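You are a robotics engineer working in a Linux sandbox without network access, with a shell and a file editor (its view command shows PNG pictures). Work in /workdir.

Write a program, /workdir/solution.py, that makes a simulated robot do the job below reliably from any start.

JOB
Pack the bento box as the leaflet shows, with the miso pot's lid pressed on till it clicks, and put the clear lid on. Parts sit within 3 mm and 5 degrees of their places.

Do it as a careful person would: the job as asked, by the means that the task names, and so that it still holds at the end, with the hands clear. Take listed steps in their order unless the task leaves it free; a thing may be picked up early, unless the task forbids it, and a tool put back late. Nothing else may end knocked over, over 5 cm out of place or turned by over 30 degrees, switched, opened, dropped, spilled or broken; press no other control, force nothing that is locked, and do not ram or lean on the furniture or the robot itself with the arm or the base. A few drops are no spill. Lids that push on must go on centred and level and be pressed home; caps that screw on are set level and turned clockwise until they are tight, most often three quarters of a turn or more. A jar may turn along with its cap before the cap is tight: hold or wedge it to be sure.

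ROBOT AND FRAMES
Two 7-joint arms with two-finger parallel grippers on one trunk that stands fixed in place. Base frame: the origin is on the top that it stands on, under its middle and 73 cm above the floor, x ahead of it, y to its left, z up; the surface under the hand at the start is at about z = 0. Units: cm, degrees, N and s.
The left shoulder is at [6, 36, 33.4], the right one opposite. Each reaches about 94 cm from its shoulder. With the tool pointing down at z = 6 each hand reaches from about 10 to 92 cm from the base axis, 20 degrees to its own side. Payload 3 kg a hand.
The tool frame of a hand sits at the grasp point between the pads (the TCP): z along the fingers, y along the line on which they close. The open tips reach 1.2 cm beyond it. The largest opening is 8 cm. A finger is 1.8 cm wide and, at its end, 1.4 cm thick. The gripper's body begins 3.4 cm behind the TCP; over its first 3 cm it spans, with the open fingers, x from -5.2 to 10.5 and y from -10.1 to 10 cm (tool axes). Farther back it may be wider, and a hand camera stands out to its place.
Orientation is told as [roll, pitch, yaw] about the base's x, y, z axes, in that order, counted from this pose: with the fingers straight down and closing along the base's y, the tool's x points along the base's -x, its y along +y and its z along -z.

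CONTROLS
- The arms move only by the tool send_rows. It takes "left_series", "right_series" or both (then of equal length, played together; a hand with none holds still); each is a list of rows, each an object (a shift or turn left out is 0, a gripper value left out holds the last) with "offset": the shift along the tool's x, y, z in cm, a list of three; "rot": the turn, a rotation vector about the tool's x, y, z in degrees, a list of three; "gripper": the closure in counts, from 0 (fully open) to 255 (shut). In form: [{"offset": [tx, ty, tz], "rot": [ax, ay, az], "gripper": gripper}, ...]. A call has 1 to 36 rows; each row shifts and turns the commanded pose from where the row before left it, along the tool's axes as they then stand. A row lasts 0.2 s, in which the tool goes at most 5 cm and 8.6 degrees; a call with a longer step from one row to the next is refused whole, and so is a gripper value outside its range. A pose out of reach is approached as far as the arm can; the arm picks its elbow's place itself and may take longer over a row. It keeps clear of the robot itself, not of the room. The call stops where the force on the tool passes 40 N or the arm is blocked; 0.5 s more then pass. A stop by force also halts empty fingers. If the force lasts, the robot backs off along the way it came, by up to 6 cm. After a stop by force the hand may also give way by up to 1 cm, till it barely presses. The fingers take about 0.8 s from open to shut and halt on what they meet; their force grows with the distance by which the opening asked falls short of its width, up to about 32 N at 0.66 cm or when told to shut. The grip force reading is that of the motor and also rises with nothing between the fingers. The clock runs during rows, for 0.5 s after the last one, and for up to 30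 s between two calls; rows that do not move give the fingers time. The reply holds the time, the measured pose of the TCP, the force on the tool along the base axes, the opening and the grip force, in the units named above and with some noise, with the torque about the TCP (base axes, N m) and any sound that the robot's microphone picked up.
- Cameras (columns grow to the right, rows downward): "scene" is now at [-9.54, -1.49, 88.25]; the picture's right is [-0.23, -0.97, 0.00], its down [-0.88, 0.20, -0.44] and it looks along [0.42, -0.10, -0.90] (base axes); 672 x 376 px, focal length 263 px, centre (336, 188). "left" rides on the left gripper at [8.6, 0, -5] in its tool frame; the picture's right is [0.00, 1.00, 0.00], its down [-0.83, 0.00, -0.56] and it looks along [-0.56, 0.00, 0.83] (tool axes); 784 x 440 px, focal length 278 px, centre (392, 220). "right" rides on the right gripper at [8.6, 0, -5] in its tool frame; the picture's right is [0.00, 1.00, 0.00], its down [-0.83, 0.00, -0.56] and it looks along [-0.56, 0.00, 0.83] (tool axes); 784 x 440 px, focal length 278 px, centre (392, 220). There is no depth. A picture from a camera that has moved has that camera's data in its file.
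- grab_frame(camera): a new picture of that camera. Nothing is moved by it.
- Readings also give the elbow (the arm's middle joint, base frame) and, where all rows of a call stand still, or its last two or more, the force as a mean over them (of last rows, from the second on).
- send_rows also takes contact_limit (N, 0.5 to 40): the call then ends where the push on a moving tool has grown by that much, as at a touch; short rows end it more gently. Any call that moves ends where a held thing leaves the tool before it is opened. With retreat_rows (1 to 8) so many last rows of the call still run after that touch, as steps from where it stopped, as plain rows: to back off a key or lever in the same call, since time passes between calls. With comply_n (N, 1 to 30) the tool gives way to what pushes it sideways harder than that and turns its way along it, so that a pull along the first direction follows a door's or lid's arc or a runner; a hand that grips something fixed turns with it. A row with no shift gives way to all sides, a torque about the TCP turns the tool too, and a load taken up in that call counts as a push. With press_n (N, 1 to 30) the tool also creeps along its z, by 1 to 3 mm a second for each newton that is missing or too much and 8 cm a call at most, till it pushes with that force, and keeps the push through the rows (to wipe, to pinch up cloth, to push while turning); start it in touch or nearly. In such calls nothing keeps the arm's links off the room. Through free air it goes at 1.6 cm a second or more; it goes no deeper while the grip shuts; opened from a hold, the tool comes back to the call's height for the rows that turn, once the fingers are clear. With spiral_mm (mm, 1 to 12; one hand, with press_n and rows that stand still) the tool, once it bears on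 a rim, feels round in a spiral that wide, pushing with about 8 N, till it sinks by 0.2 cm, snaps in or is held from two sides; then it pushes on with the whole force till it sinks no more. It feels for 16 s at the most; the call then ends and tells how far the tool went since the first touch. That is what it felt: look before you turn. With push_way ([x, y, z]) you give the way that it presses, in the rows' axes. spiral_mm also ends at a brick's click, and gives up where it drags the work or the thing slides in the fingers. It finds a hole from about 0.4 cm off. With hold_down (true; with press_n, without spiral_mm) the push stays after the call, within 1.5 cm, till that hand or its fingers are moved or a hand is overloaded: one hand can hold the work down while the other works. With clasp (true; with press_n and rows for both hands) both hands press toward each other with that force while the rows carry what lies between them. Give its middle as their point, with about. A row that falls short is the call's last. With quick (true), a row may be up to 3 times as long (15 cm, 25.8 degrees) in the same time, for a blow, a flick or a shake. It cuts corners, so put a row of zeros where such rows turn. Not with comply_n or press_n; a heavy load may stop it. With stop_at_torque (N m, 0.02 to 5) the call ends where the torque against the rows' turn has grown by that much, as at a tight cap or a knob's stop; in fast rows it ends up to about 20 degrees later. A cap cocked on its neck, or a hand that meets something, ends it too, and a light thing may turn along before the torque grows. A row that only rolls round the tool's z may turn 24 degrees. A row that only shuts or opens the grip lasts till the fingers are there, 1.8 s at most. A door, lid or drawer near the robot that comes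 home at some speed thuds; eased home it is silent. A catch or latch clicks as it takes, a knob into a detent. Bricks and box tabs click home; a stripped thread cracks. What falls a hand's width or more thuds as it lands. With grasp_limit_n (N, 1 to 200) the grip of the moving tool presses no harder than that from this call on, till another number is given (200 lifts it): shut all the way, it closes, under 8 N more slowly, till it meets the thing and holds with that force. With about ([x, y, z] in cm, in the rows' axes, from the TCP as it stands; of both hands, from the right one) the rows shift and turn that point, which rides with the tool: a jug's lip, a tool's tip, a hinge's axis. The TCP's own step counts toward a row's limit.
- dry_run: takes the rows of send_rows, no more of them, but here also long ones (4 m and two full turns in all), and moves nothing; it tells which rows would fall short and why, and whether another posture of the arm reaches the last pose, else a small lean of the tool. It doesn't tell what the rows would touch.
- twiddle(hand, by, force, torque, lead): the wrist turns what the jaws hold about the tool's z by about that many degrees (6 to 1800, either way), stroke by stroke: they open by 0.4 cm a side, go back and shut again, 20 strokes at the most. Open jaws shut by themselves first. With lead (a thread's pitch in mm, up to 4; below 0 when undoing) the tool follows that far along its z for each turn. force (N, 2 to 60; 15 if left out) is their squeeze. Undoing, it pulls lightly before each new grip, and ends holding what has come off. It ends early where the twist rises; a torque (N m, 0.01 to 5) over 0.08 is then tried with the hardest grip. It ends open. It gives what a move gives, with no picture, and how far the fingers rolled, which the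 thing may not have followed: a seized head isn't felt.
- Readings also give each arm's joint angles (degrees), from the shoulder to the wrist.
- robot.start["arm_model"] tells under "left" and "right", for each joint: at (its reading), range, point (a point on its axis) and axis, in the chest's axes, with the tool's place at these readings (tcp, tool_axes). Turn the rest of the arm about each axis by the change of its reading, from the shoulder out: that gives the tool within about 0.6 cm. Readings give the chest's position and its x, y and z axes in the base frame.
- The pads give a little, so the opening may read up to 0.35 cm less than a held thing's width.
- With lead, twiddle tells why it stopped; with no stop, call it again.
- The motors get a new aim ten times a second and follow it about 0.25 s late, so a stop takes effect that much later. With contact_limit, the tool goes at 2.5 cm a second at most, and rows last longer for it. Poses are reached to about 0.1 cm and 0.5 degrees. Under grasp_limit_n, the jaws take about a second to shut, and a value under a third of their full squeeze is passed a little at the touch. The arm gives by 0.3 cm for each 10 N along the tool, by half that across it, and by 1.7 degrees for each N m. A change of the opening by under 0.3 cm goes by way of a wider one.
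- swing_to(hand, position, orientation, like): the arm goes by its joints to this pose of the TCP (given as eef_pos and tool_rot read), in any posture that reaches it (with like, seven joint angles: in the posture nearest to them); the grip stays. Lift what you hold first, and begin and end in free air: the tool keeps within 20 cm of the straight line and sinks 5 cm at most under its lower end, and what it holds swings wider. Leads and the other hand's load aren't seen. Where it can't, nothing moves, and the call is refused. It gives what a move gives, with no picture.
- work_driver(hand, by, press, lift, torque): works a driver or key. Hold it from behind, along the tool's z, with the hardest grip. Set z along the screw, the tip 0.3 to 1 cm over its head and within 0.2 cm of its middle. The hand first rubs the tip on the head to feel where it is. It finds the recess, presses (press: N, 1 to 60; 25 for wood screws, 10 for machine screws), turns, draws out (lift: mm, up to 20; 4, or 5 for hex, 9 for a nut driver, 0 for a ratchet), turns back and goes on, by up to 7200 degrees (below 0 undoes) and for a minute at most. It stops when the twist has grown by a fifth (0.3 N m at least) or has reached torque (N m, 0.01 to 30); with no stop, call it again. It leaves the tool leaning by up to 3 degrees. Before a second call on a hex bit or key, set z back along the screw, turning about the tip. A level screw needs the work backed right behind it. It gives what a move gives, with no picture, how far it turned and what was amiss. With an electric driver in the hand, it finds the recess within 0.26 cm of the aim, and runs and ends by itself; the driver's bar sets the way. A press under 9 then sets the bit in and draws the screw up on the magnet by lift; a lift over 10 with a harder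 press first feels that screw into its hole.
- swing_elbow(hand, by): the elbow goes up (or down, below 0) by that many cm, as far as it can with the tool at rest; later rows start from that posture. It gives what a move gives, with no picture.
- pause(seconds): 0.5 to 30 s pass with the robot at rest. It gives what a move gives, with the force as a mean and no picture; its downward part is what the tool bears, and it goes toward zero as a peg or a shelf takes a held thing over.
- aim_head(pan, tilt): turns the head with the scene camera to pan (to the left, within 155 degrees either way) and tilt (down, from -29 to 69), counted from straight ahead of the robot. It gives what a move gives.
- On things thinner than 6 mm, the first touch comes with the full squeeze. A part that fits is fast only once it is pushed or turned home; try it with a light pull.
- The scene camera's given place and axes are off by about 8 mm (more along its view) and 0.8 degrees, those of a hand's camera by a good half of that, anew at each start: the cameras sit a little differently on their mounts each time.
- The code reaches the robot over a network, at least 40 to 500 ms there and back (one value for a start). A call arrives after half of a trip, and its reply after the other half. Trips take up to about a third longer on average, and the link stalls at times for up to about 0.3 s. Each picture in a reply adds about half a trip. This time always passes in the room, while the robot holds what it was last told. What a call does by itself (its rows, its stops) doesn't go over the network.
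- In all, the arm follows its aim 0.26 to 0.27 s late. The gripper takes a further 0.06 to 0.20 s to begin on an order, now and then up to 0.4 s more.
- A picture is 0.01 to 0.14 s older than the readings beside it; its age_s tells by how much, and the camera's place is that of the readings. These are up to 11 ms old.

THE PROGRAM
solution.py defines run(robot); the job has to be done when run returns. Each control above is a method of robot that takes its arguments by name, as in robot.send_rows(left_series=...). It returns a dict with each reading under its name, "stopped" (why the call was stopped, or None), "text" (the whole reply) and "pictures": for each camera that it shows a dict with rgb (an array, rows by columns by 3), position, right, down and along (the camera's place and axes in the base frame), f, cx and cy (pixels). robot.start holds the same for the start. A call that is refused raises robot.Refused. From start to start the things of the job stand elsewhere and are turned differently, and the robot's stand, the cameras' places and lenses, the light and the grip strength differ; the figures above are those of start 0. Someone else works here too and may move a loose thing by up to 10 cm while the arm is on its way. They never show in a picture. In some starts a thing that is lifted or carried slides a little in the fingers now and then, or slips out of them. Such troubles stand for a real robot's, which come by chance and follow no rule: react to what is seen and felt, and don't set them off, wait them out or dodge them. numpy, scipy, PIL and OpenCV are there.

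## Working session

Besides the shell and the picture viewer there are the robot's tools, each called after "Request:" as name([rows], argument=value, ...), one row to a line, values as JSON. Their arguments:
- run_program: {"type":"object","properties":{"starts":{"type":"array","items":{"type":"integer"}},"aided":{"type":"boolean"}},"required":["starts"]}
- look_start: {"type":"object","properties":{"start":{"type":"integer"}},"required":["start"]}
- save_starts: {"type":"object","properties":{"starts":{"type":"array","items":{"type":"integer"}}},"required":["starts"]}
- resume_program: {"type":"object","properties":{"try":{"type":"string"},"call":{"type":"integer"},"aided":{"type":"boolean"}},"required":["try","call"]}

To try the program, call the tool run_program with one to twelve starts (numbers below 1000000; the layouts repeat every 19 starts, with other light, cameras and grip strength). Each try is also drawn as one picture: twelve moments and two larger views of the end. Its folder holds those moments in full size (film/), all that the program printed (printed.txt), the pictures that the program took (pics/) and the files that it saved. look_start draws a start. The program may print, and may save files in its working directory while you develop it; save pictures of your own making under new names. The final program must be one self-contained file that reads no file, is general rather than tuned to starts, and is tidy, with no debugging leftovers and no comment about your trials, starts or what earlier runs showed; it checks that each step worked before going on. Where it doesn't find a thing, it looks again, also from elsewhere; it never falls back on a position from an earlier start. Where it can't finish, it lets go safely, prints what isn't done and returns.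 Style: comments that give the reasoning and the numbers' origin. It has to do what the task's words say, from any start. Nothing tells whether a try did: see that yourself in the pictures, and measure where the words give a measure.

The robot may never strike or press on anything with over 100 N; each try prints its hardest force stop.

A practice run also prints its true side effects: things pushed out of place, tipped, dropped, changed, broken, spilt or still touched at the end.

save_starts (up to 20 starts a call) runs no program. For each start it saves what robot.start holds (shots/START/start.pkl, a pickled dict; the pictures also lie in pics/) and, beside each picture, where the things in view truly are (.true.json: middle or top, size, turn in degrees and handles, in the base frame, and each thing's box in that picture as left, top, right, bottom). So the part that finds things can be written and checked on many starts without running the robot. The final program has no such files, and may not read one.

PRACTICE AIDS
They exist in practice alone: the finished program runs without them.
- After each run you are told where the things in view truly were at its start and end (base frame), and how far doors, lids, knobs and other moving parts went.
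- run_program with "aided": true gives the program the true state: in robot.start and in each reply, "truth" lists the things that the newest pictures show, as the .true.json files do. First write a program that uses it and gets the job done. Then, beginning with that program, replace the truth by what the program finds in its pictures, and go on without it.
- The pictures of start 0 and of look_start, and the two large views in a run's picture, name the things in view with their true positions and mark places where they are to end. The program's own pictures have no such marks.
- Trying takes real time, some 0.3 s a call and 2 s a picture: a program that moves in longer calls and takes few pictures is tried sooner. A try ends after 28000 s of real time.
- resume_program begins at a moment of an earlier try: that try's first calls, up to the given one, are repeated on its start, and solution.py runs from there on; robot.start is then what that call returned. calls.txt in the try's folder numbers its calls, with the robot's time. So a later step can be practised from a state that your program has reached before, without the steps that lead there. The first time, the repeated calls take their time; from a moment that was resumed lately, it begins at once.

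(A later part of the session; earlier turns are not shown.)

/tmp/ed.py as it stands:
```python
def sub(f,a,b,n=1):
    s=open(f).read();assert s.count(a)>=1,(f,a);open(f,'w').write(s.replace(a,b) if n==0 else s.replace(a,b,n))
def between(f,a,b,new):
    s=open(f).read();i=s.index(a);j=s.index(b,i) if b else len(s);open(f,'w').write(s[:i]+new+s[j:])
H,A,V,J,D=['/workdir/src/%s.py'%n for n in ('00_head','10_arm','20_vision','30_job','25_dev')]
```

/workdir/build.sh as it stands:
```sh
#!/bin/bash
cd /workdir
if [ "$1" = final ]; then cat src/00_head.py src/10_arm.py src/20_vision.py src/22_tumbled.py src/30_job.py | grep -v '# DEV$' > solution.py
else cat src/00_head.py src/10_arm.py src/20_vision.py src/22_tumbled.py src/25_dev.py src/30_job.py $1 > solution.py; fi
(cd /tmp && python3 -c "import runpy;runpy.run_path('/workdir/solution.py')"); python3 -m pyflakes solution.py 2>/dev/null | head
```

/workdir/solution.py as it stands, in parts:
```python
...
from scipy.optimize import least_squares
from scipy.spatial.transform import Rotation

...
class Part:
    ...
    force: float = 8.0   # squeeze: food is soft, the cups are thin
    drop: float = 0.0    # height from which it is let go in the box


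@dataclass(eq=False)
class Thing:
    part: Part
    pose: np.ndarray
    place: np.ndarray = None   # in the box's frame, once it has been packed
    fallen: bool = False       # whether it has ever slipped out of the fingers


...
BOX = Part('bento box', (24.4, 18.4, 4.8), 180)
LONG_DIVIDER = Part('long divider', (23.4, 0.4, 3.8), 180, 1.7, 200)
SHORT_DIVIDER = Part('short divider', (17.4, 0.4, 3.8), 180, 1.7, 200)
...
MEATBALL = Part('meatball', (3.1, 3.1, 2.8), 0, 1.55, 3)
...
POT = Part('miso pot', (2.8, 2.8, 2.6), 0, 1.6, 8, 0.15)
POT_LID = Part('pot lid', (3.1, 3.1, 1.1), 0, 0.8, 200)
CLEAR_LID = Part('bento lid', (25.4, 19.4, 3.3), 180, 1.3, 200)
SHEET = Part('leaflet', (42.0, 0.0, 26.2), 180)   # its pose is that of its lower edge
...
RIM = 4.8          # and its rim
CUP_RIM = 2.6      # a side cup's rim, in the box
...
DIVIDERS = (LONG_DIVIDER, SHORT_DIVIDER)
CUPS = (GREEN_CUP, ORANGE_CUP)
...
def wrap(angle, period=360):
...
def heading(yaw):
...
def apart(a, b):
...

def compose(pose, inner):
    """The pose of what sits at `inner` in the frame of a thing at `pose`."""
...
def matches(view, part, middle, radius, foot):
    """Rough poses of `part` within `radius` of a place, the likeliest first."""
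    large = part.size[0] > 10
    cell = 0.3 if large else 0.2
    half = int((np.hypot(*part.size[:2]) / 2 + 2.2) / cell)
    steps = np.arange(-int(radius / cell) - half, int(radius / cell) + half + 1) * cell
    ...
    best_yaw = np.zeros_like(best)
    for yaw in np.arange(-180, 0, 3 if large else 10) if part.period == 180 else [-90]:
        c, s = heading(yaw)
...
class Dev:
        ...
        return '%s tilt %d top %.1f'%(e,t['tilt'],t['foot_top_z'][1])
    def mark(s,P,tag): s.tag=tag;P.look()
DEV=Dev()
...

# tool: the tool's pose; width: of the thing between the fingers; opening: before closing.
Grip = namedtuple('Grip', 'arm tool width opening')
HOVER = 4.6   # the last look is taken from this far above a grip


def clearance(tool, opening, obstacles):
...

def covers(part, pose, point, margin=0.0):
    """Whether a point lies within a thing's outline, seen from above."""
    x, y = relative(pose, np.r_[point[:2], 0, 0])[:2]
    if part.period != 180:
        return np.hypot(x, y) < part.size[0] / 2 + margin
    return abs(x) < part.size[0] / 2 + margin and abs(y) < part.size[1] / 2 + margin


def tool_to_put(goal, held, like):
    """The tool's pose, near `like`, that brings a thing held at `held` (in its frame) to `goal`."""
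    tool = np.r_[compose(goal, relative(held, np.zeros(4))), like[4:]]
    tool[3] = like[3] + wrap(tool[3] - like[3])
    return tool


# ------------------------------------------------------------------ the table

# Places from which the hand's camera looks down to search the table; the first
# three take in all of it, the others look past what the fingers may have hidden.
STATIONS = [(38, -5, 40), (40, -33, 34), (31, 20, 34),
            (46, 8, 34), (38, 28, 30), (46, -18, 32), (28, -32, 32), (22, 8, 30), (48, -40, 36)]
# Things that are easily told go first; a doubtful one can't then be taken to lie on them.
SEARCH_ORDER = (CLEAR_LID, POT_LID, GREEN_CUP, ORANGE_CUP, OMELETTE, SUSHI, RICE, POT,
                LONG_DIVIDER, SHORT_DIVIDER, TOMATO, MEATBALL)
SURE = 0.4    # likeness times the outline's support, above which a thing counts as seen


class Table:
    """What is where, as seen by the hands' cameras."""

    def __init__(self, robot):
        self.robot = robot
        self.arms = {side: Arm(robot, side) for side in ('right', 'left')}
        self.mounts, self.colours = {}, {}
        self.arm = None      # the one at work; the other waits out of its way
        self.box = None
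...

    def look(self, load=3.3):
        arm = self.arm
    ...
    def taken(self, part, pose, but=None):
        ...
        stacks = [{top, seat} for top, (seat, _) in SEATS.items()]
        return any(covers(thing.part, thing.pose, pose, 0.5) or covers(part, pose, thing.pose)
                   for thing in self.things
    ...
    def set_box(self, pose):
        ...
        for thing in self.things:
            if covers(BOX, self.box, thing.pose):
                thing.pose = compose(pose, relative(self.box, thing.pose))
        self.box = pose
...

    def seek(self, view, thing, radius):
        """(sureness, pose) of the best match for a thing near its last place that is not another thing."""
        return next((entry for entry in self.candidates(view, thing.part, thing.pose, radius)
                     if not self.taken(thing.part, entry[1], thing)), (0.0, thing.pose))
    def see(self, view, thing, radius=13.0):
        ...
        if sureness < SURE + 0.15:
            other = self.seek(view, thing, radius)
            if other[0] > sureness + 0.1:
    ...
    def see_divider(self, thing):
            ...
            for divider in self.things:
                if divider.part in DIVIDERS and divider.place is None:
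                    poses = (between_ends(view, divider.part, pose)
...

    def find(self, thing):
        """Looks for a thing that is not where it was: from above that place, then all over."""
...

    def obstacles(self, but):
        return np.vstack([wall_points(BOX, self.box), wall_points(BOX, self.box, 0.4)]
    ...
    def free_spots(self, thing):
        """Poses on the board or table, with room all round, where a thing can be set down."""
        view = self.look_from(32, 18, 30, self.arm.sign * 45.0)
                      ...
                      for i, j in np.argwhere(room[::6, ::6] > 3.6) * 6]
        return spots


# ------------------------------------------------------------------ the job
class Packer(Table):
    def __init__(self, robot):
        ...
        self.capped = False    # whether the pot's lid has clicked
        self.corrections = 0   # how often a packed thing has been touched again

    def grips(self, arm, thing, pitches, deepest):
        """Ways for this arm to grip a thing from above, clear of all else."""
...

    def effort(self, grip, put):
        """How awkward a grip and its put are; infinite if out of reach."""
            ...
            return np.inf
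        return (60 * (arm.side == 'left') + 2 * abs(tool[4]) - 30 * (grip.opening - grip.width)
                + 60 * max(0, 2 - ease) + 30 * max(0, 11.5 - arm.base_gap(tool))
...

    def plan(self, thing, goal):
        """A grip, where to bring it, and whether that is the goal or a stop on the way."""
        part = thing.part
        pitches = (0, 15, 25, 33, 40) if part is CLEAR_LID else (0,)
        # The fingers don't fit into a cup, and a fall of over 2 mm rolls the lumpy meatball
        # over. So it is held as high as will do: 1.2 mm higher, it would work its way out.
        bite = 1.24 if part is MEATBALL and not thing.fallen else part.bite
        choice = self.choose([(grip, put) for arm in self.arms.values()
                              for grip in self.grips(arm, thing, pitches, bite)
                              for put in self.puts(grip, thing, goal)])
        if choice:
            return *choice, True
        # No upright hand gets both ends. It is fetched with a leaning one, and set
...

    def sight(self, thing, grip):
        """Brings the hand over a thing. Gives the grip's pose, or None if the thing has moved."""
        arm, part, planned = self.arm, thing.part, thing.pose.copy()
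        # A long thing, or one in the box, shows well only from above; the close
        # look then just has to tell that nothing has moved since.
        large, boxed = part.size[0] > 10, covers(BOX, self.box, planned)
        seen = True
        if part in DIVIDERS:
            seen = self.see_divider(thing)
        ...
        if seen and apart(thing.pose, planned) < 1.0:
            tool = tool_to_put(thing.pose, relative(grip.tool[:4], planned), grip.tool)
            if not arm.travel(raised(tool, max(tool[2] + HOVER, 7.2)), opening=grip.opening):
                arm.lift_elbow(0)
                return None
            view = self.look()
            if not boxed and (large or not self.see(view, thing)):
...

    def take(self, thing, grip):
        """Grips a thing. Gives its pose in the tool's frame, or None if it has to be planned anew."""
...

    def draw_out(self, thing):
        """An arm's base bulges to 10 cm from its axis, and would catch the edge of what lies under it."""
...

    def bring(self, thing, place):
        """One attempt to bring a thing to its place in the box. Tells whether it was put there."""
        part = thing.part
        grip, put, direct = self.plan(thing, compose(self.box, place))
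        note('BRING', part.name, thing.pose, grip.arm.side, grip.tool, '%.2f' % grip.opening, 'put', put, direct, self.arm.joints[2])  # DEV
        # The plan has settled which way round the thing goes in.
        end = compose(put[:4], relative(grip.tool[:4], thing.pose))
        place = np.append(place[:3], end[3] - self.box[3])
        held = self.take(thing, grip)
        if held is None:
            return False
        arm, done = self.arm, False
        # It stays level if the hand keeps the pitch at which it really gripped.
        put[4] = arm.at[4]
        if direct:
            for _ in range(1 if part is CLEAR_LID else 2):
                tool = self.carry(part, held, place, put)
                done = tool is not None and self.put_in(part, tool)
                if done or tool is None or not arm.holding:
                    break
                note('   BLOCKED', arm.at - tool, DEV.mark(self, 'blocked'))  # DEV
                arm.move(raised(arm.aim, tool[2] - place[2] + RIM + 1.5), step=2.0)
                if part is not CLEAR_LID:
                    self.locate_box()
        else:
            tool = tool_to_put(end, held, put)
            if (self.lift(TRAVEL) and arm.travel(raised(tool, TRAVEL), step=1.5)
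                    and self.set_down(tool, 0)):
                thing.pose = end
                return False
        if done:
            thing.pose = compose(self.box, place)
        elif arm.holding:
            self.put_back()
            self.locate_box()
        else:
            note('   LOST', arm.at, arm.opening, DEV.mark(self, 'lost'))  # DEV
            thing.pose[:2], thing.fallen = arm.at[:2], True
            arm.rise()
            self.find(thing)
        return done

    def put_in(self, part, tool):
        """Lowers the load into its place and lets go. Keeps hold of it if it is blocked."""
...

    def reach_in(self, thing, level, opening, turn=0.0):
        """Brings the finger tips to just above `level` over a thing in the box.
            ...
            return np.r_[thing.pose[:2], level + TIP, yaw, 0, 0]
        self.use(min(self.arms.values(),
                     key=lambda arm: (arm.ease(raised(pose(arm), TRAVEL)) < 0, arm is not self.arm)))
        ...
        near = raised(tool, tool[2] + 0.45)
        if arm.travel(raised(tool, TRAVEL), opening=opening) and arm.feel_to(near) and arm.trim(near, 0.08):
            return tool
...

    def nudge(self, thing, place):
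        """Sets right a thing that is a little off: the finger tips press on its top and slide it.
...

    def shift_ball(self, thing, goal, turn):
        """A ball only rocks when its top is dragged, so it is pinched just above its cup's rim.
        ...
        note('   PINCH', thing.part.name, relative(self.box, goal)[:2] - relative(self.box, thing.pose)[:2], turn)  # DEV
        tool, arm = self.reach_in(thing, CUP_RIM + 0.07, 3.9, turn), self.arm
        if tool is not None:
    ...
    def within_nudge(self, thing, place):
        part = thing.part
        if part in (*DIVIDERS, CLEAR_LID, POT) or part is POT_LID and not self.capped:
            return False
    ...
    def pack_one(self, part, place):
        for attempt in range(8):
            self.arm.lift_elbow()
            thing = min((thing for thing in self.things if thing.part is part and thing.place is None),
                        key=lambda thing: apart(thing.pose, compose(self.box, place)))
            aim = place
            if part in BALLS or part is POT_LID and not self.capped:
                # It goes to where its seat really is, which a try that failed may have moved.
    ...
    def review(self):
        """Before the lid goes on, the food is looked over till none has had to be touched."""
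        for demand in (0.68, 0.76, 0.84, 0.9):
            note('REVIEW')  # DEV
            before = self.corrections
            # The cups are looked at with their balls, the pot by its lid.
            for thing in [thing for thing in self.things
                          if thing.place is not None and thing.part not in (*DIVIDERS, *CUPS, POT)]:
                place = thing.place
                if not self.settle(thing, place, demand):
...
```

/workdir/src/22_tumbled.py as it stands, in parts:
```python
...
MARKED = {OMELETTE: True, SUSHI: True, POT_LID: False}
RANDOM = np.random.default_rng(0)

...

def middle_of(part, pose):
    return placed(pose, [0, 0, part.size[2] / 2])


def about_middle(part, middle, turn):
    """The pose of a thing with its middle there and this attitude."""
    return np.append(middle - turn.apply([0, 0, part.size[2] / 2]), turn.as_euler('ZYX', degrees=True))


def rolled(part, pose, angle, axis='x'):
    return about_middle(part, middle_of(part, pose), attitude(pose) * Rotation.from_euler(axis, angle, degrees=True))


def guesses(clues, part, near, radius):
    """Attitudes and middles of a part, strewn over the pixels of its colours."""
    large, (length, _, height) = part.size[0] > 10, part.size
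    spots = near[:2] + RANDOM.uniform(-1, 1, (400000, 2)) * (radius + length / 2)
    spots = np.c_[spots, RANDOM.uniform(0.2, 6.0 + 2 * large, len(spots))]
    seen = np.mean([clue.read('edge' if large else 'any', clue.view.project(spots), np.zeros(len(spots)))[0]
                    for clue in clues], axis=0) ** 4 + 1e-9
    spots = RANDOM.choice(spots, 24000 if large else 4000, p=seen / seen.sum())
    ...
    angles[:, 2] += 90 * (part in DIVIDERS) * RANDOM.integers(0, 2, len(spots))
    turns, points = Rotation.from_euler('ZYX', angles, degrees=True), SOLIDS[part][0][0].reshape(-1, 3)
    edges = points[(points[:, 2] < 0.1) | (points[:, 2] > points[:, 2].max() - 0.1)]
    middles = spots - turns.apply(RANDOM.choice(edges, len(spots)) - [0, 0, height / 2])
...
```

```bash
cd /workdir; rm -rf /tmp/src_before_rec; cp -r src /tmp/src_before_rec; python3 - <<'E'
exec(open('/workdir/tools/ed.py').read())
# ---- head
sub(H,'''    fallen: bool = False       # whether it has ever slipped out of the fingers
''','''    home: np.ndarray = None    # where it last stood before it was lifted
    fallen: bool = False       # whether it has ever fallen, or fallen over

    @property
    def tumbled(self):
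        return len(self.pose) == 6

    @property
    def middle(self):
        return middle_of(self.part, self.pose)
''')
sub(H,'''    drop: float = 0.0    # height from which it is let go in the box
''','''    drop: float = 0.0    # height from which it is let go in the box

    @property
    def large(self):
        return self.size[0] > 10
''')
between(H,'def compose(','@@END@@','') if 0 else None
s=open(H).read();i=s.index('def compose(')
s=s[:i]+'''def middle_of(part, pose):
    return placed(pose, [0, 0, part.size[2] / 2])


def compose(pose, inner):
    """The pose of what sits at `inner` in the frame of a thing at `pose`."""
    if len(pose) == 6:
        return pose_of(frame(pose) @ frame(inner))
    return np.r_[placed(pose, inner[:3]), pose[3] + inner[3], inner[4:]]


def relative(pose, other):
    """The pose `other` in the frame of a thing at `pose`."""
    if len(pose) == 6:
        return pose_of(np.linalg.inv(frame(pose)) @ frame(other))
    c, s = heading(pose[3])
    x, y, z = other[:3] - pose[:3]
    return np.r_[c * x + s * y, c * y - s * x, z, other[3] - pose[3], other[4:]]

'''
open(H,'w').write(s)
sub(H,'from scipy.spatial.transform','from scipy.spatial.distance import cdist\nfrom scipy.spatial.transform')
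sub(T,'''def middle_of(part, pose):
    return placed(pose, [0, 0, part.size[2] / 2])


''','''def surface(part, pose):
    return placed(pose, SOLIDS[part][0][0].reshape(-1, 3))


''')
sub(T,'''    large, (length, _, height) = part.size[0] > 10, part.size
''','''    large, (length, _, height) = part.large, part.size
''')
sub(T,"SOLIDS[part][0][0].reshape(-1, 3)\n    edges","surface(part, np.zeros(4))\n    edges")
sub(T,'''RANDOM = np''','''# The match above which a thing is taken to be there, if not 0.55: midway between true and false ones.
FAINT = {MEATBALL: 0.3, CLEAR_LID: 0.3, LONG_DIVIDER: 0.35, SHORT_DIVIDER: 0.35}
RANDOM = np''')
sub(V,'''    large = part.size[0] > 10
    cell = 0.3 if large else 0.2
''','''    cell = 0.3 if part.large else 0.2
''')
sub(V,"3 if large else 10","3 if part.large else 10")

# ---- gripping
sub(J,'''# tool: the tool's pose; width: of the thing between the fingers; opening: before closing.
Grip = namedtuple('Grip', 'arm tool width opening')
''','''# tool: the tool's pose; width: of the thing between the fingers; opening: before
# closing; flaw: what speaks against it, on the scale of `Packer.effort`.
Grip = namedtuple('Grip', 'arm tool width opening flaw', defaults=[0.0])
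''')
between(J,'def covers(','def tool_to_put','''def covers(part, pose, point, margin=0.0):
    """Whether a point lies within a thing's outline, seen from above."""
    middle = middle_of(part, pose)
    x, y, z = np.abs(attitude(pose).inv().apply(np.append(point[:2] - middle[:2], 0)))
    a, b, c = np.array(part.size) / 2 + margin
    return z < c and (x < a and y < b if part.period == 180 else np.hypot(x, y) < a)


def lowest_tip(tool, opening):
    return placed(tool, list(product((-0.9, 0.9), (-opening / 2 - 1.4, opening / 2 + 1.4), [-TIP])))[:, 2].min()


def drawn_back(tool, by):
    """The pose `by` cm higher in the plane between the fingers."""
    return np.r_[placed(tool * [1, 1, 1, 1, 0, 1], [0, 0, by]), tool[3:]]


def holds(part):
    """Every way in which fingers can close on a part, in its own frame.

    Each is the hand's turn, roll and lean, the width between the fingers and the point that they meet.
    """
    height = part.size[2]
    if part is CLEAR_LID:
        return [((turn, 0, lean), 1.2, (0, 0, height)) for turn in (0, 180) for lean in (0, 15, 25, 33, 40)]
    if part in DIVIDERS:
        # One that has to change hands is held 7 cm off its middle, to leave room for the other hand.
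        return [((turn, roll, 0), height if roll % 180 else part.size[1], (x, 0, height / 2 + 1.5 * heading(roll)[0]))
                for turn in (0, 180) for roll in (0, 90, 180, 270) for x in ((-7, 7) if roll else (0, -3, 3, -6, 6))]
    turns = [*product(range(0, 360, 90 if part.period == 180 else 15), [0]), (0, 90), (0, -90)]
    return [((turn, roll, lean), height if roll else part.size[turn % 180 == 0], (0, 0, height / 2))
            for turn, roll in turns for lean in range(-180, 180, 5)]


''')

# ---- table
sub(J,'''        return any(covers(thing.part, thing.pose, pose, 0.5) or covers(part, pose, thing.pose)''','''        return any(covers(thing.part, thing.pose, pose, 0.5) or covers(part, pose, thing.middle)''')
sub(J,"            if covers(BOX, self.box, thing.pose):\n                thing.pose = compose","            if covers(BOX, self.box, thing.middle):\n                thing.pose = compose")
between(J,'    def find(self, thing):','    def obstacles(','''    def clues(self, views, thing):
        known = [Thing(BOX, self.box), Thing(SHEET, self.arm.leaflet), *self.things]
        return [Clues(view, thing.part, [other for other in known if other is not thing]) for view in views]

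    def examine(self, thing, near):
        """Looks all round a place for a thing that may lie anyhow. Tells whether it is there."""
        part = thing.part
        for radius in (12, 5) if part.large else (6, 3):
            views = self.look_round(near, 32 if part.large else 18)
            # A fall may have pushed the neighbours about.
            for other in self.things:
                if not (other is thing or other.tumbled or other.part.large) and apart(other.pose, near) < 8:
                    self.see(views[0], other, 2.5)
            clues = self.clues(views, thing)
            score, pose = best_pose(clues, part, near, radius)
            aside, near = apart(near, middle_of(part, pose)), middle_of(part, pose)
            note('   examine', part.name, '%.2f' % score, near, pose[3:], 'tilt %.0f' % tilt(pose), DEV.lying(part, near))  # DEV
            if score < FAINT.get(part, 0.55):
                return False
            if aside < radius / 2:
                break
        thing.pose = self.standing(clues, part, pose)
        if part in MARKED and tilt(thing.pose) < 40:
            upright = is_marked(views[0], part, thing.pose) == MARKED[part]
        else:
            # On its side it hides both faces; a wrong guess shows once it has been stood up.
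            upright = part not in MARKED or frame(pose)[:3, 2] @ thing.up > 0
        if not upright:
            thing.pose = rolled(part, thing.pose, 180)
        thing.fallen |= thing.tumbled
        note('   LIES', thing.pose, 'tilt %.0f' % tilt(thing.pose))  # DEV
        return True

    def standing(self, clues, part, pose):
        """The upright pose of a thing, if standing on the ground agrees with the pictures about as well as `pose`."""
        if part in DIVIDERS or tilt(pose) > 32:
            return pose
        level = np.r_[middle_of(part, pose)[:2], 0, pose[3]]
        level[2] = self.foot_height(clues[0].view, part, level)
        (free, _), (score, refined) = refine(clues, part, pose, 0), refine(clues, part, level, [1, 1, 0, 0, 0, 1])
        if score < 0.85 * free and (tilt(pose) > 2 or abs(pose[2] - level[2]) > 0.6):
            return pose
        measured = [self.measure(clue.view, part, refined[:4]) for clue in clues]
        level, sureness = max(measured, key=lambda entry: entry[1])
        return level if sureness > SURE else pose

    def find(self, thing):
        """Looks for a thing that is not where it was: round that place, then all over."""
        part, thing.place = thing.part, None
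        note('   FIND', part.name)  # DEV
        # The clear lid may lie on the box, and hide it.
        if part is not CLEAR_LID:
            self.locate_box()
        if thing.fallen and self.examine(thing, thing.middle):
            return
        for station in (None, *STATIONS):
            view = self.look_from(*station) if station else self.look_down_on(thing.middle, 27)
            radius = 0.75 * view.position[2]
            sureness, pose = self.seek(view, thing, radius, view.position)
            if self.believable(sureness, pose) and not thing.fallen:
                thing.pose = pose
                note('   found', pose, sureness, DEV.error(part, pose))  # DEV
                return
            score, pose = best_pose(self.clues([view], thing), part, view.position, radius)
            note('   search', '%.2f' % score, middle_of(part, pose), DEV.lying(part, pose))  # DEV
            if score > FAINT.get(part, 0.55) and self.examine(thing, middle_of(part, pose)):
                return
        self.survey()

''')
sub(J,'''    def seek(self, view, thing, radius):
        """(sureness, pose) of the best match for a thing near its last place that is not another thing."""
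        return next((entry for entry in self.candidates(view, thing.part, thing.pose, radius)''','''    def seek(self, view, thing, near, radius):
        """(sureness, pose) of the best match for an upright thing near a place that is not another thing."""
        return next((entry for entry in self.candidates(view, thing.part, near, radius)''')
sub(J,"self.seek(view, thing, radius, view.position)","self.seek(view, thing, view.position, radius)")
sub(J,"other = self.seek(view, thing, radius)","other = self.seek(view, thing, pose, radius)") if 0 else sub(J,"other = self.seek(view, thing, radius)","other = self.seek(view, thing, thing.pose, radius)")
sub(J,'''        thing.pose = self.standing(clues, part, pose)
''','''        expected, thing.pose = frame(thing.pose)[:3, 2], self.standing(clues, part, pose)
''')
sub(J,"@ thing.up > 0","@ expected > 0")
sub(J,"if divider.part in DIVIDERS and divider.place is None:","if divider.part in DIVIDERS and divider.place is None and not divider.tumbled:")
sub(J,'''        """Poses on the board or table, with room all round, where a thing can be set down."""''','''        """Poses on the board or table with room all round, where both hands reach; the nearest first."""''')
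sub(J,'''        return spots

''','''        return sorted(spots, key=lambda spot: apart(spot, thing.pose) + 30 * sum(
            max(0, 3 - arm.ease(np.r_[spot[:2], TRAVEL + 1, 90 * arm.sign, 0, 0])) for arm in self.arms.values()))

''')

# ---- job
sub(J,'''        self.corrections = 0   # how often a packed thing has been touched again
''','''        self.corrections = 0   # how often a packed thing has been touched again
        self.shaken = False    # whether a mishap may have disturbed what is packed
''')
sub(J,'''    def effort(self, grip, put):''','''    def any_grips(self, arm, thing):
        """Ways for this arm to grip a thing however it lies.

        The hand can lean by -33 to 50 degrees, and roll by 23, before its body is as low as its tips.
        """
        part, obstacles, ground = thing.part, self.obstacles(thing), surface(thing.part, thing.pose)[:, 2].min()
        angles, widths, points = zip(*holds(part))
        turns = (attitude(thing.pose) * Rotation.from_euler('ZXY', angles, degrees=True)).as_euler('ZYX', degrees=True)
        # How far the tips go past the point that they meet, and how much wider they are opened.
        sizes = list(product([depth for depth in (1.3, 0.9, 0.6, 0.35, 0.15) if depth < part.size[2] / 2 + 0.2],
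                             (1.6, 1.0, 0.6)))
        for turn, width, point in zip(turns, widths, points):
            tool = np.r_[placed(thing.pose, point), turn]
            tool[3] = arm.yaw_for(tool, tool[3])
            if not (-34 < tool[4] < 51 and abs(tool[5]) < 23) or min(arm.ease(tool), arm.base_gap(tool) - 9.5) < 0:
                continue
            for depth, spare in sizes:
                deep, opening = np.r_[placed(tool, [0, 0, TIP - depth]), tool[3:]], width + spare
                if lowest_tip(deep, opening) > ground - 0.1 and all(
                        clearance(drawn_back(deep, by), opening, obstacles) > 0.11 for by in (0, 1.5, 3)):
                    flaw = 30 * (1.3 - depth) + 2 * abs(tool[5]) + 4 * abs(point[0])
                    yield Grip(arm, deep, width, opening, flaw + RANDOM.uniform(0, 10))
                    break

    def righting_puts(self, grip, thing, spots, obstacles):
        """(grip, put) for setting a thing down at each spot, as nearly upright as the hand can lean there.

        Let go within 35 degrees of upright, it drops onto its foot; from upside down it takes two goes.
        """
        arm, held = grip.arm, relative(grip.tool, thing.pose)
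        up = frame(held)[:3, 2]
        ideal = np.clip(bearing([up[2], -up[0]]), -35, 55)
        for spot, turn in product(spots, range(0, 360, 180 if thing.part.large else 90)):
            for pitch in ideal * np.array([1, 0.9, 0.8, 0.5]):
                put = np.r_[0, 0, 0, arm.yaw_for(spot, spot[3] + turn), pitch, 0]
                end = compose(put, held)
                lowest = min(surface(thing.part, end)[:, 2].min(), lowest_tip(put, grip.opening))
                put[:3] = spot[:3] - np.append(middle_of(thing.part, end)[:2], lowest)
                if clearance(put, grip.opening, obstacles) > 0.3:
                    yield grip._replace(flaw=grip.flaw + 6 * max(tilt(end) - 12, 0) + apart(spot, spots[0])), put
                    break

    def effort(self, grip, put):''')
sub(J,"return (60 * (arm.side == 'left') + 2 * abs(tool[4])","return (grip.flaw + 60 * (arm.side == 'left') + 2 * abs(tool[4])")
between(J,'    def plan(self, thing, goal):','    def sight(','''    def plan(self, thing, goal):
        """The (grip, put) that takes an upright thing straight to `goal`, if there is one."""
        part = thing.part
        pitches = (0, 15, 25, 33, 40) if part is CLEAR_LID else (0,)
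        # The fingers don't fit into a cup, and a fall of over 2 mm rolls the lumpy meatball
        # over. So it is held as high as will do: 1.2 mm higher, it would work its way out.
        bite = 1.24 if part is MEATBALL and not thing.fallen else part.bite
        return self.choose([(grip, put) for arm in self.arms.values()
                            for grip in self.grips(arm, thing, pitches, bite)
                            for put in self.puts(grip, thing, goal)])

''')
sub(J,'''        large, boxed = part.size[0] > 10, covers(BOX, self.box, planned)
        seen = True
''','''        large, boxed = part.large, covers(BOX, self.box, planned)
        seen = True
''')
sub(J,'''            tool = tool_to_put(thing.pose, relative(grip.tool[:4], planned), grip.tool)
            if not arm.travel(raised(tool, max(tool[2] + HOVER, 7.2)), opening=grip.opening):
                arm.lift_elbow(0)
                return None
''','''            if not self.hover(tool_to_put(thing.pose, relative(grip.tool[:4], planned), grip.tool), grip):
                return None
''')
sub(J,"        arm, part, planned = self.arm, thing.part, thing.pose.copy()","        part, planned = thing.part, thing.pose.copy()")
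sub(J,'''    def sight(self, thing, grip):''','''    def hover(self, tool, grip):
        if self.arm.travel(raised(tool, max(tool[2] + HOVER, 7.2)), opening=grip.opening):
            return True
        self.arm.lift_elbow(0)
        return False

    def sight(self, thing, grip):''')
between(J,'    def take(self, thing, grip):','    def draw_out(','''    def close_on(self, thing, grip, tool, above):
        """Comes down from `above` and shuts the fingers. Tells whether they hold the thing."""
        arm, part = self.arm, thing.part
        if abs(arm.opening - grip.opening) > 0.12:
            arm.open_to(grip.opening)
        # A tumbled thing is known less well, and the tips may meet the ground first.
        slack = 0.35 * thing.tumbled
        if (arm.feel_to(above) and arm.trim(above, 0.05 if covers(BOX, self.box, tool) else 0.12)
                and (arm.feel_to(tool) or arm.at[2] < tool[2] + 0.2 + slack or arm.feel_to(tool))):
            arm.trim(tool, 0.15, 0.05 if part is MEATBALL else 0.12)
            arm.shut(part.force)
            note('   shut', arm.at - tool, arm.opening)  # DEV
            # The pads give, so the opening reads up to 0.35 less than the width.
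            arm.holding = max(grip.width - 0.5 - slack, 0.15) < arm.opening < grip.width + 0.25 + slack
        self.origin = grip._replace(tool=arm.at.copy())
        if not arm.holding:
            note('   MISSED', arm.at - tool, arm.opening, DEV.mark(self, 'missed'))  # DEV
            arm.open_to(grip.opening)
            arm.rise()
            self.find(thing)
        return arm.holding

    def take(self, thing, grip):
        """Grips a thing. Gives its pose in the tool's frame, or None if it has to be planned anew."""
        arm, part = self.arm, thing.part
        if thing.tumbled:
            above = drawn_back(grip.tool, 3.0)
            taken = self.hover(above - [0, 0, 2, 0, 0, 0], grip) and self.close_on(thing, grip, grip.tool, above)
            return relative(arm.at, thing.pose) if taken else None
        tool = self.sight(thing, grip)
        if tool is None:
            return None
        # In the box the fingers first have to pass between wall and divider.
        above = RIM + TIP + 0.2 if covers(BOX, self.box, tool) else thing.pose[2] + part.size[2] + TIP + 0.5
        if not self.close_on(thing, grip, tool, raised(tool, above)):
            return None
        # The fingers have centred and squared it; along them it is where it was seen.
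        held = relative(arm.at[:4], thing.pose)
        held[1] = 0
        if part.period == 180:
            held[3] -= wrap(held[3], 90)
        if part is CLEAR_LID:
            self.draw_out(thing)
            self.origin.tool[:2] = arm.at[:2]
        thing.pose = compose(self.origin.tool[:4], held)
        thing.home = thing.pose.copy()
        return held

''')
between(J,'    def bring(self, thing, place):','    def put_in(','''    def bring(self, thing, place):
        """One attempt to bring a thing to its place in the box. Tells whether it was put there."""
        part, goal = thing.part, compose(self.box, place)
        if thing.tumbled and part in DIVIDERS:
            held, put = self.rescue(thing, goal)
        else:
            grip, put = not thing.tumbled and self.plan(thing, goal) or (None, None)
            note('BRING', part.name, thing.pose, *((grip.arm.side, grip.tool, '%.2f' % grip.opening, 'put', put) if grip else ['fetch']))  # DEV
            held = self.take(thing, grip) if grip else self.fetch(thing)
        if held is None:
            return False
        arm = self.arm
        # The plan has settled which way round the thing goes in.
        turn = put[3] + held[3] - goal[3]
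        place = place + [0, 0, 0, turn - (wrap(turn, part.period) if part.period else 0)]
        # It stays level if the hand keeps the pitch at which it really gripped.
        put[4] = arm.at[4]
        # A divider that doesn't go in may have slid along the fingers.
        for slide in (0, 0.4, -0.4, 0) if part in DIVIDERS else (0,) if part is CLEAR_LID else (0, 0):
            tool = self.carry(part, held + [slide, 0, 0, 0], place, put)
            if tool is not None and self.put_in(part, tool):
                thing.pose = compose(self.box, place)
                return True
            if tool is None or not arm.holding:
                break
            note('   BLOCKED', arm.at - tool, DEV.mark(self, 'blocked'))  # DEV
            arm.move(raised(arm.aim, tool[2] - place[2] + RIM + 1.5), step=2.0)
            if part is not CLEAR_LID:
                self.locate_box()
        self.recover(thing)
        return False

    def recover(self, thing):
        """After a carry that failed: puts the load back if it is still held, and finds out where it is."""
        arm, self.shaken = self.arm, True
        if arm.holding:
            self.put_back()
        else:
            note('   LOST', arm.at, arm.opening, DEV.mark(self, 'lost'))  # DEV
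            thing.pose, thing.fallen = np.r_[arm.at[:2], 0, 0], True
            arm.rise()
        if thing.fallen:
            self.find(thing)
        else:
            self.locate_box()

    def fetch(self, thing):
        """Brings a thing that has tumbled, or that no upright hand gets, to where it can be taken as usual."""
        part, obstacles = thing.part, self.obstacles(thing)
        spots = [thing.home] if part is CLEAR_LID else self.free_spots(thing)[:60:5]
        options = []
        for arm in self.arms.values() if spots and spots[0] is not None else ():
            # How well a grip rights the thing hardly depends on the spot.
            ranked = sorted(self.any_grips(arm, thing), key=lambda grip: grip.flaw + 2 * abs(grip.tool[4])
                            + 6 * max(self.leftover(grip, thing) - 12, 0))
            options += [option for grip in ranked[:12] for option in self.righting_puts(grip, thing, spots, obstacles)]
        choice = self.choose(options)
        if not choice:
            return self.drag_free(thing)
        (grip, put), arm, height = choice, self.arm, 13 if part.large else TRAVEL + 1
        end = compose(put, relative(grip.tool, thing.pose))
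        note('RIGHTING', arm.side, grip.tool, '%.2f' % grip.opening, 'put', put, 'end tilt %.0f' % tilt(end))  # DEV
        if self.take(thing, grip) is None:
            return None
        if not (self.lift(max(height, arm.aim[2] + 3)) and arm.travel(raised(put, height), step=1.5)
                and self.set_down(put, 0)):
            return self.recover(thing)
        thing.pose = end if thing.fallen else end[:4]
        return self.find(thing) if thing.fallen else None

    @staticmethod
    def leftover(grip, thing):
        """The least tilt that leaning the hand can leave a thing with."""
        held = relative(grip.tool, thing.pose)
        up = frame(held)[:3, 2]
        return tilt(compose(np.r_[0, 0, 0, 0, np.clip(bearing([up[2], -up[0]]), -35, 55), 0], held))

    def drag_free(self, thing):
        """Presses on the top of a thing that is hemmed in, and slides it to where it has more room."""
        body, obstacles, middle = surface(thing.part, thing.pose), self.obstacles(thing), thing.middle
        shift = min(2.0 * heading(np.arange(0, 360, 20)).T,
                    key=lambda shift: np.exp(-cdist(body[:, :2] + shift, obstacles[:, :2]).min(1)).sum())
        top = body[np.hypot(*(body - middle)[:, :2].T) < 2.6, 2].max()
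        turn = max((0, 45, -45, 90), key=lambda turn: clearance(
            np.r_[middle[:2], top + TIP, self.box[3] + turn, 0, 0], 0, obstacles))
        note('   DRAG', thing.part.name, middle, shift, turn)  # DEV
        self.slide(middle, top, np.append(shift, 0), 0, turn, depth=1.2)
        self.shaken |= covers(BOX, self.box, middle)
        self.find(thing)

    def rescue(self, thing, goal):
        """Gets a fallen divider into the usual grip. Gives its pose in the tool's frame and the put, or two Nones.

        One that lies flat can only be gripped across its width, so the other hand takes it over.
        """
        part, options = thing.part, []
        for arm in self.arms.values():
            for grip in self.any_grips(arm, thing):
                held = relative(grip.tool, thing.pose)
                if tilt(held) < 45:
                    options += [(grip, put) for put in self.slot_puts(arm, held[:4], goal)]
                else:
                    options += [(grip, self.meeting(arm, part, held))]
        choice = self.choose(options)
        if not choice:
            return self.drag_free(thing), None
        grip, put = choice
        note('BRING', part.name, thing.pose, grip.arm.side, grip.tool, '%.2f' % grip.opening, 'put', put, 'rescue')  # DEV
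        standing = tilt(relative(grip.tool, thing.pose)) < 45
        if not standing:
            # The other hand will need its camera set.
            self.use(self.other)
            self.use(grip.arm)
        held, arm = self.take(thing, grip), self.arm
        if held is None:
            return None, None
        # The fingers have centred and squared it.
        held[3:] -= wrap(held[3:], 90)
        held[1] -= middle_of(part, held)[1]
        if self.lift(max(14, arm.aim[2] + 5)):
            if standing and arm.move(arm.aim * [1, 1, 1, 1, 0, 0]) and arm.holding:
                return held[:4], put
            held = None if standing else self.hand_over(part, held, put)
            if held is not None:
                return held, max(self.slot_puts(self.arm, held, goal), key=self.arm.ease)
        return self.recover(thing), None

    @staticmethod
    def slot_puts(arm, held, goal):
        for turn in (0, 180):
            put = tool_to_put(goal + [0, 0, 0, turn], held, np.zeros(6))
            put[3] = arm.yaw_for(put, put[3])
            yield put

    @staticmethod
    def meeting(arm, part, held):
        """The tool's pose that holds a divider out with its top edge towards the other arm; each hand rolls half way."""
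        roll = arm.sign * tilt(held) / 2
        tool = max((np.r_[0, 0, 0, 0, 0, roll], np.r_[0, 0, 0, 180 * arm.sign, 0, -roll]),
                   key=lambda tool: arm.sign * frame(compose(tool, held))[1, 2])
        tool[:3] = MEETING - middle_of(part, compose(tool, held))
        return tool

    def hand_over(self, part, held, meeting):
        """Passes a divider to the other hand. Gives its pose in that hand's frame, or None."""
        giver, taker = self.arm, self.other
        # It is turned only there, where its ends are clear of the leaflet.
        if not (giver.move(np.r_[meeting[:3], giver.aim[3:]], meeting, step=1.5) and giver.trim(meeting)
                and giver.holding):
            return None
        divider, behind = compose(giver.at, held), part.size[2] - part.bite + TIP
        tool = min((compose(divider, np.array([0, 0, behind, turn])) for turn in (0, 180)), key=lambda tool: abs(tool[3]))
        if (taker.move(drawn_back(tool, 12), drawn_back(tool, 3), opening=2.4) and taker.trim(drawn_back(tool, 3))
                and taker.feel_to(tool) and taker.trim(tool)):
            taker.shut(part.force)
            taker.holding = 0.15 < taker.opening < 0.65
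        note('   HAND OVER', taker.at - tool, taker.opening, taker.force, giver.at - meeting)  # DEV
        held = relative(taker.at, divider)
        leaver = giver if taker.holding else taker
        leaver.open_to(leaver.opening + 1.6)
        leaver.move(drawn_back(leaver.aim, 8), step=1.5)
        leaver.park()
        if leaver is taker:
            return None
        self.arm = taker
        self.origin = Grip(taker, np.r_[self.origin.tool[:2], behind, taker.yaw_for(self.origin.tool, self.origin.tool[3]), 0, 0], 0, 0)
        if not (taker.move(taker.aim * [1, 1, 1, 1, 0, 0]) and taker.holding):
            return None
        return np.array([held[0], 0, held[2], held[3] - wrap(held[3], 180)])

''')
sub(J,'''HOVER = 4.6   # the last look is taken from this far above a grip
''','''HOVER = 4.6   # the last look is taken from this far above a grip
MEETING = np.array([34.0, 0.0, 22.0])   # where a divider changes hands: well within both arms' reach
''')
sub(J,'''    def look(self, load=3.3):''','''    @property
    def other(self):
        return next(arm for arm in self.arms.values() if arm is not self.arm)

    def look(self, load=3.3):''')
between(J,'    def reach_in(','        self.use(min(','''    def reach_in(self, spot, level, opening, turn=0.0):
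        """Brings the finger tips to just above `level` over a spot.

        They close across the box, turned by `turn`. Gives the pose that
        has them at that level, or None if they did not get there.
        """
        def pose(arm):
            yaw = arm.yaw_for(spot, self.box[3] + 90 + 90 * arm.sign) + turn
            return np.r_[spot[:2], level + TIP, yaw, 0, 0]
''')
sub(J,'''        if arm.travel(raised(tool, TRAVEL), opening=opening) and arm.feel_to(near)''','''        if arm.travel(raised(tool, max(TRAVEL, near[2] + 1)), opening=opening) and arm.feel_to(near)''')
between(J,'    def nudge(','    def shift_ball(','''    def slide(self, spot, top, shift, opening, turn, depth=0.45):
        """Presses on a top with the finger tips and drags it by `shift` (x, y, turn). Tells whether they found it."""
        tool, arm = self.reach_in(spot, top, opening, turn), self.arm
        touched = tool is not None and not arm.feel_to(raised(tool, tool[2] - depth), 2, 0.15)
        if touched:
            arm.drag(np.r_[shift[:2], 0, shift[2], 0, 0], 3)
        else:  # DEV
            note('   NO NUDGE', arm.at)  # DEV
        arm.rise()
        return touched

    def nudge(self, thing, place):
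        """Sets right a thing that is a little off by sliding it.

        There is hardly room to grip it again, and the pads hold better than the lacquer does.
        """
        part, goal = thing.part, compose(self.box, place)
        turn = wrap(goal[3] - thing.pose[3], part.period) if part.period else 0.0
        note('   NUDGE', part.name, relative(self.box, goal)[:2] - relative(self.box, thing.pose)[:2], '%.1f' % turn)  # DEV
        # A cup is pressed on both sides of its rim.
        if self.slide(thing.pose, place[2] + part.size[2], np.append(goal[:2] - thing.pose[:2], turn),
                      3.9 if part in CUPS else 0, -turn / 2):
            thing.pose = np.r_[goal[:3], thing.pose[3] + turn]

''')
sub(J,"self.reach_in(thing, CUP_RIM","self.reach_in(thing.pose, CUP_RIM")
sub(J,"        if part in (*DIVIDERS, CLEAR_LID, POT) or part is POT_LID and not self.capped:","        if thing.tumbled or part in (*DIVIDERS, CLEAR_LID, POT) or part is POT_LID and not self.capped:")
sub(J,'''        for attempt in range(8):
            self.arm.lift_elbow()
            thing = min((thing for thing in self.things if thing.part is part and thing.place is None),
                        key=lambda thing: apart(thing.pose, compose(self.box, place)))
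            aim = place
''','''        for attempt in range(12):
            self.arm.lift_elbow()
            thing = min((thing for thing in self.things if thing.part is part and thing.place is None),
                        key=lambda thing: apart(thing.pose, compose(self.box, place)))
            if self.shaken and not (thing.tumbled or covers(BOX, self.box, thing.pose)):
                self.review()
            aim = place
''')
sub(J,'''        """Before the lid goes on, the food is looked over till none has had to be touched."""
''','''        """Looks the packed food over, till none of it has had to be touched."""
        self.shaken = False
''')
sub(J,'''            # The cups are looked at with their balls, the pot by its lid.
            for thing in [thing for thing in self.things
                          if thing.place is not None and thing.part not in (*DIVIDERS, *CUPS, POT)]:
''','''            # A filled cup is looked at with its ball, the capped pot by its lid.
            filled = [seat for top, (seat, _) in SEATS.items() if self.packed(top)]
            for thing in [thing for thing in self.things
                          if thing.place is not None and thing.part not in (*DIVIDERS, *filled)]:
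''')
sub(D,"    def mark(s,P,tag)","""    def lying(s,part,near):
        c=[t for t in s.T or [] if t['name']==part.name]
        if not c: return None
        t=min(c,key=lambda t:apart(t['centre'],near));return 'true %s yaw %d tilt %d'%(t['centre'],t['yaw'],t['tilt'])
    def mark(s,P,tag)""")
E
./build.sh; grep -n "size\[0\] > 10" src/*.py; wc -l solution.py
```

```text
src/00_head.py:28:        return self.size[0] > 10
2478 solution.py
```

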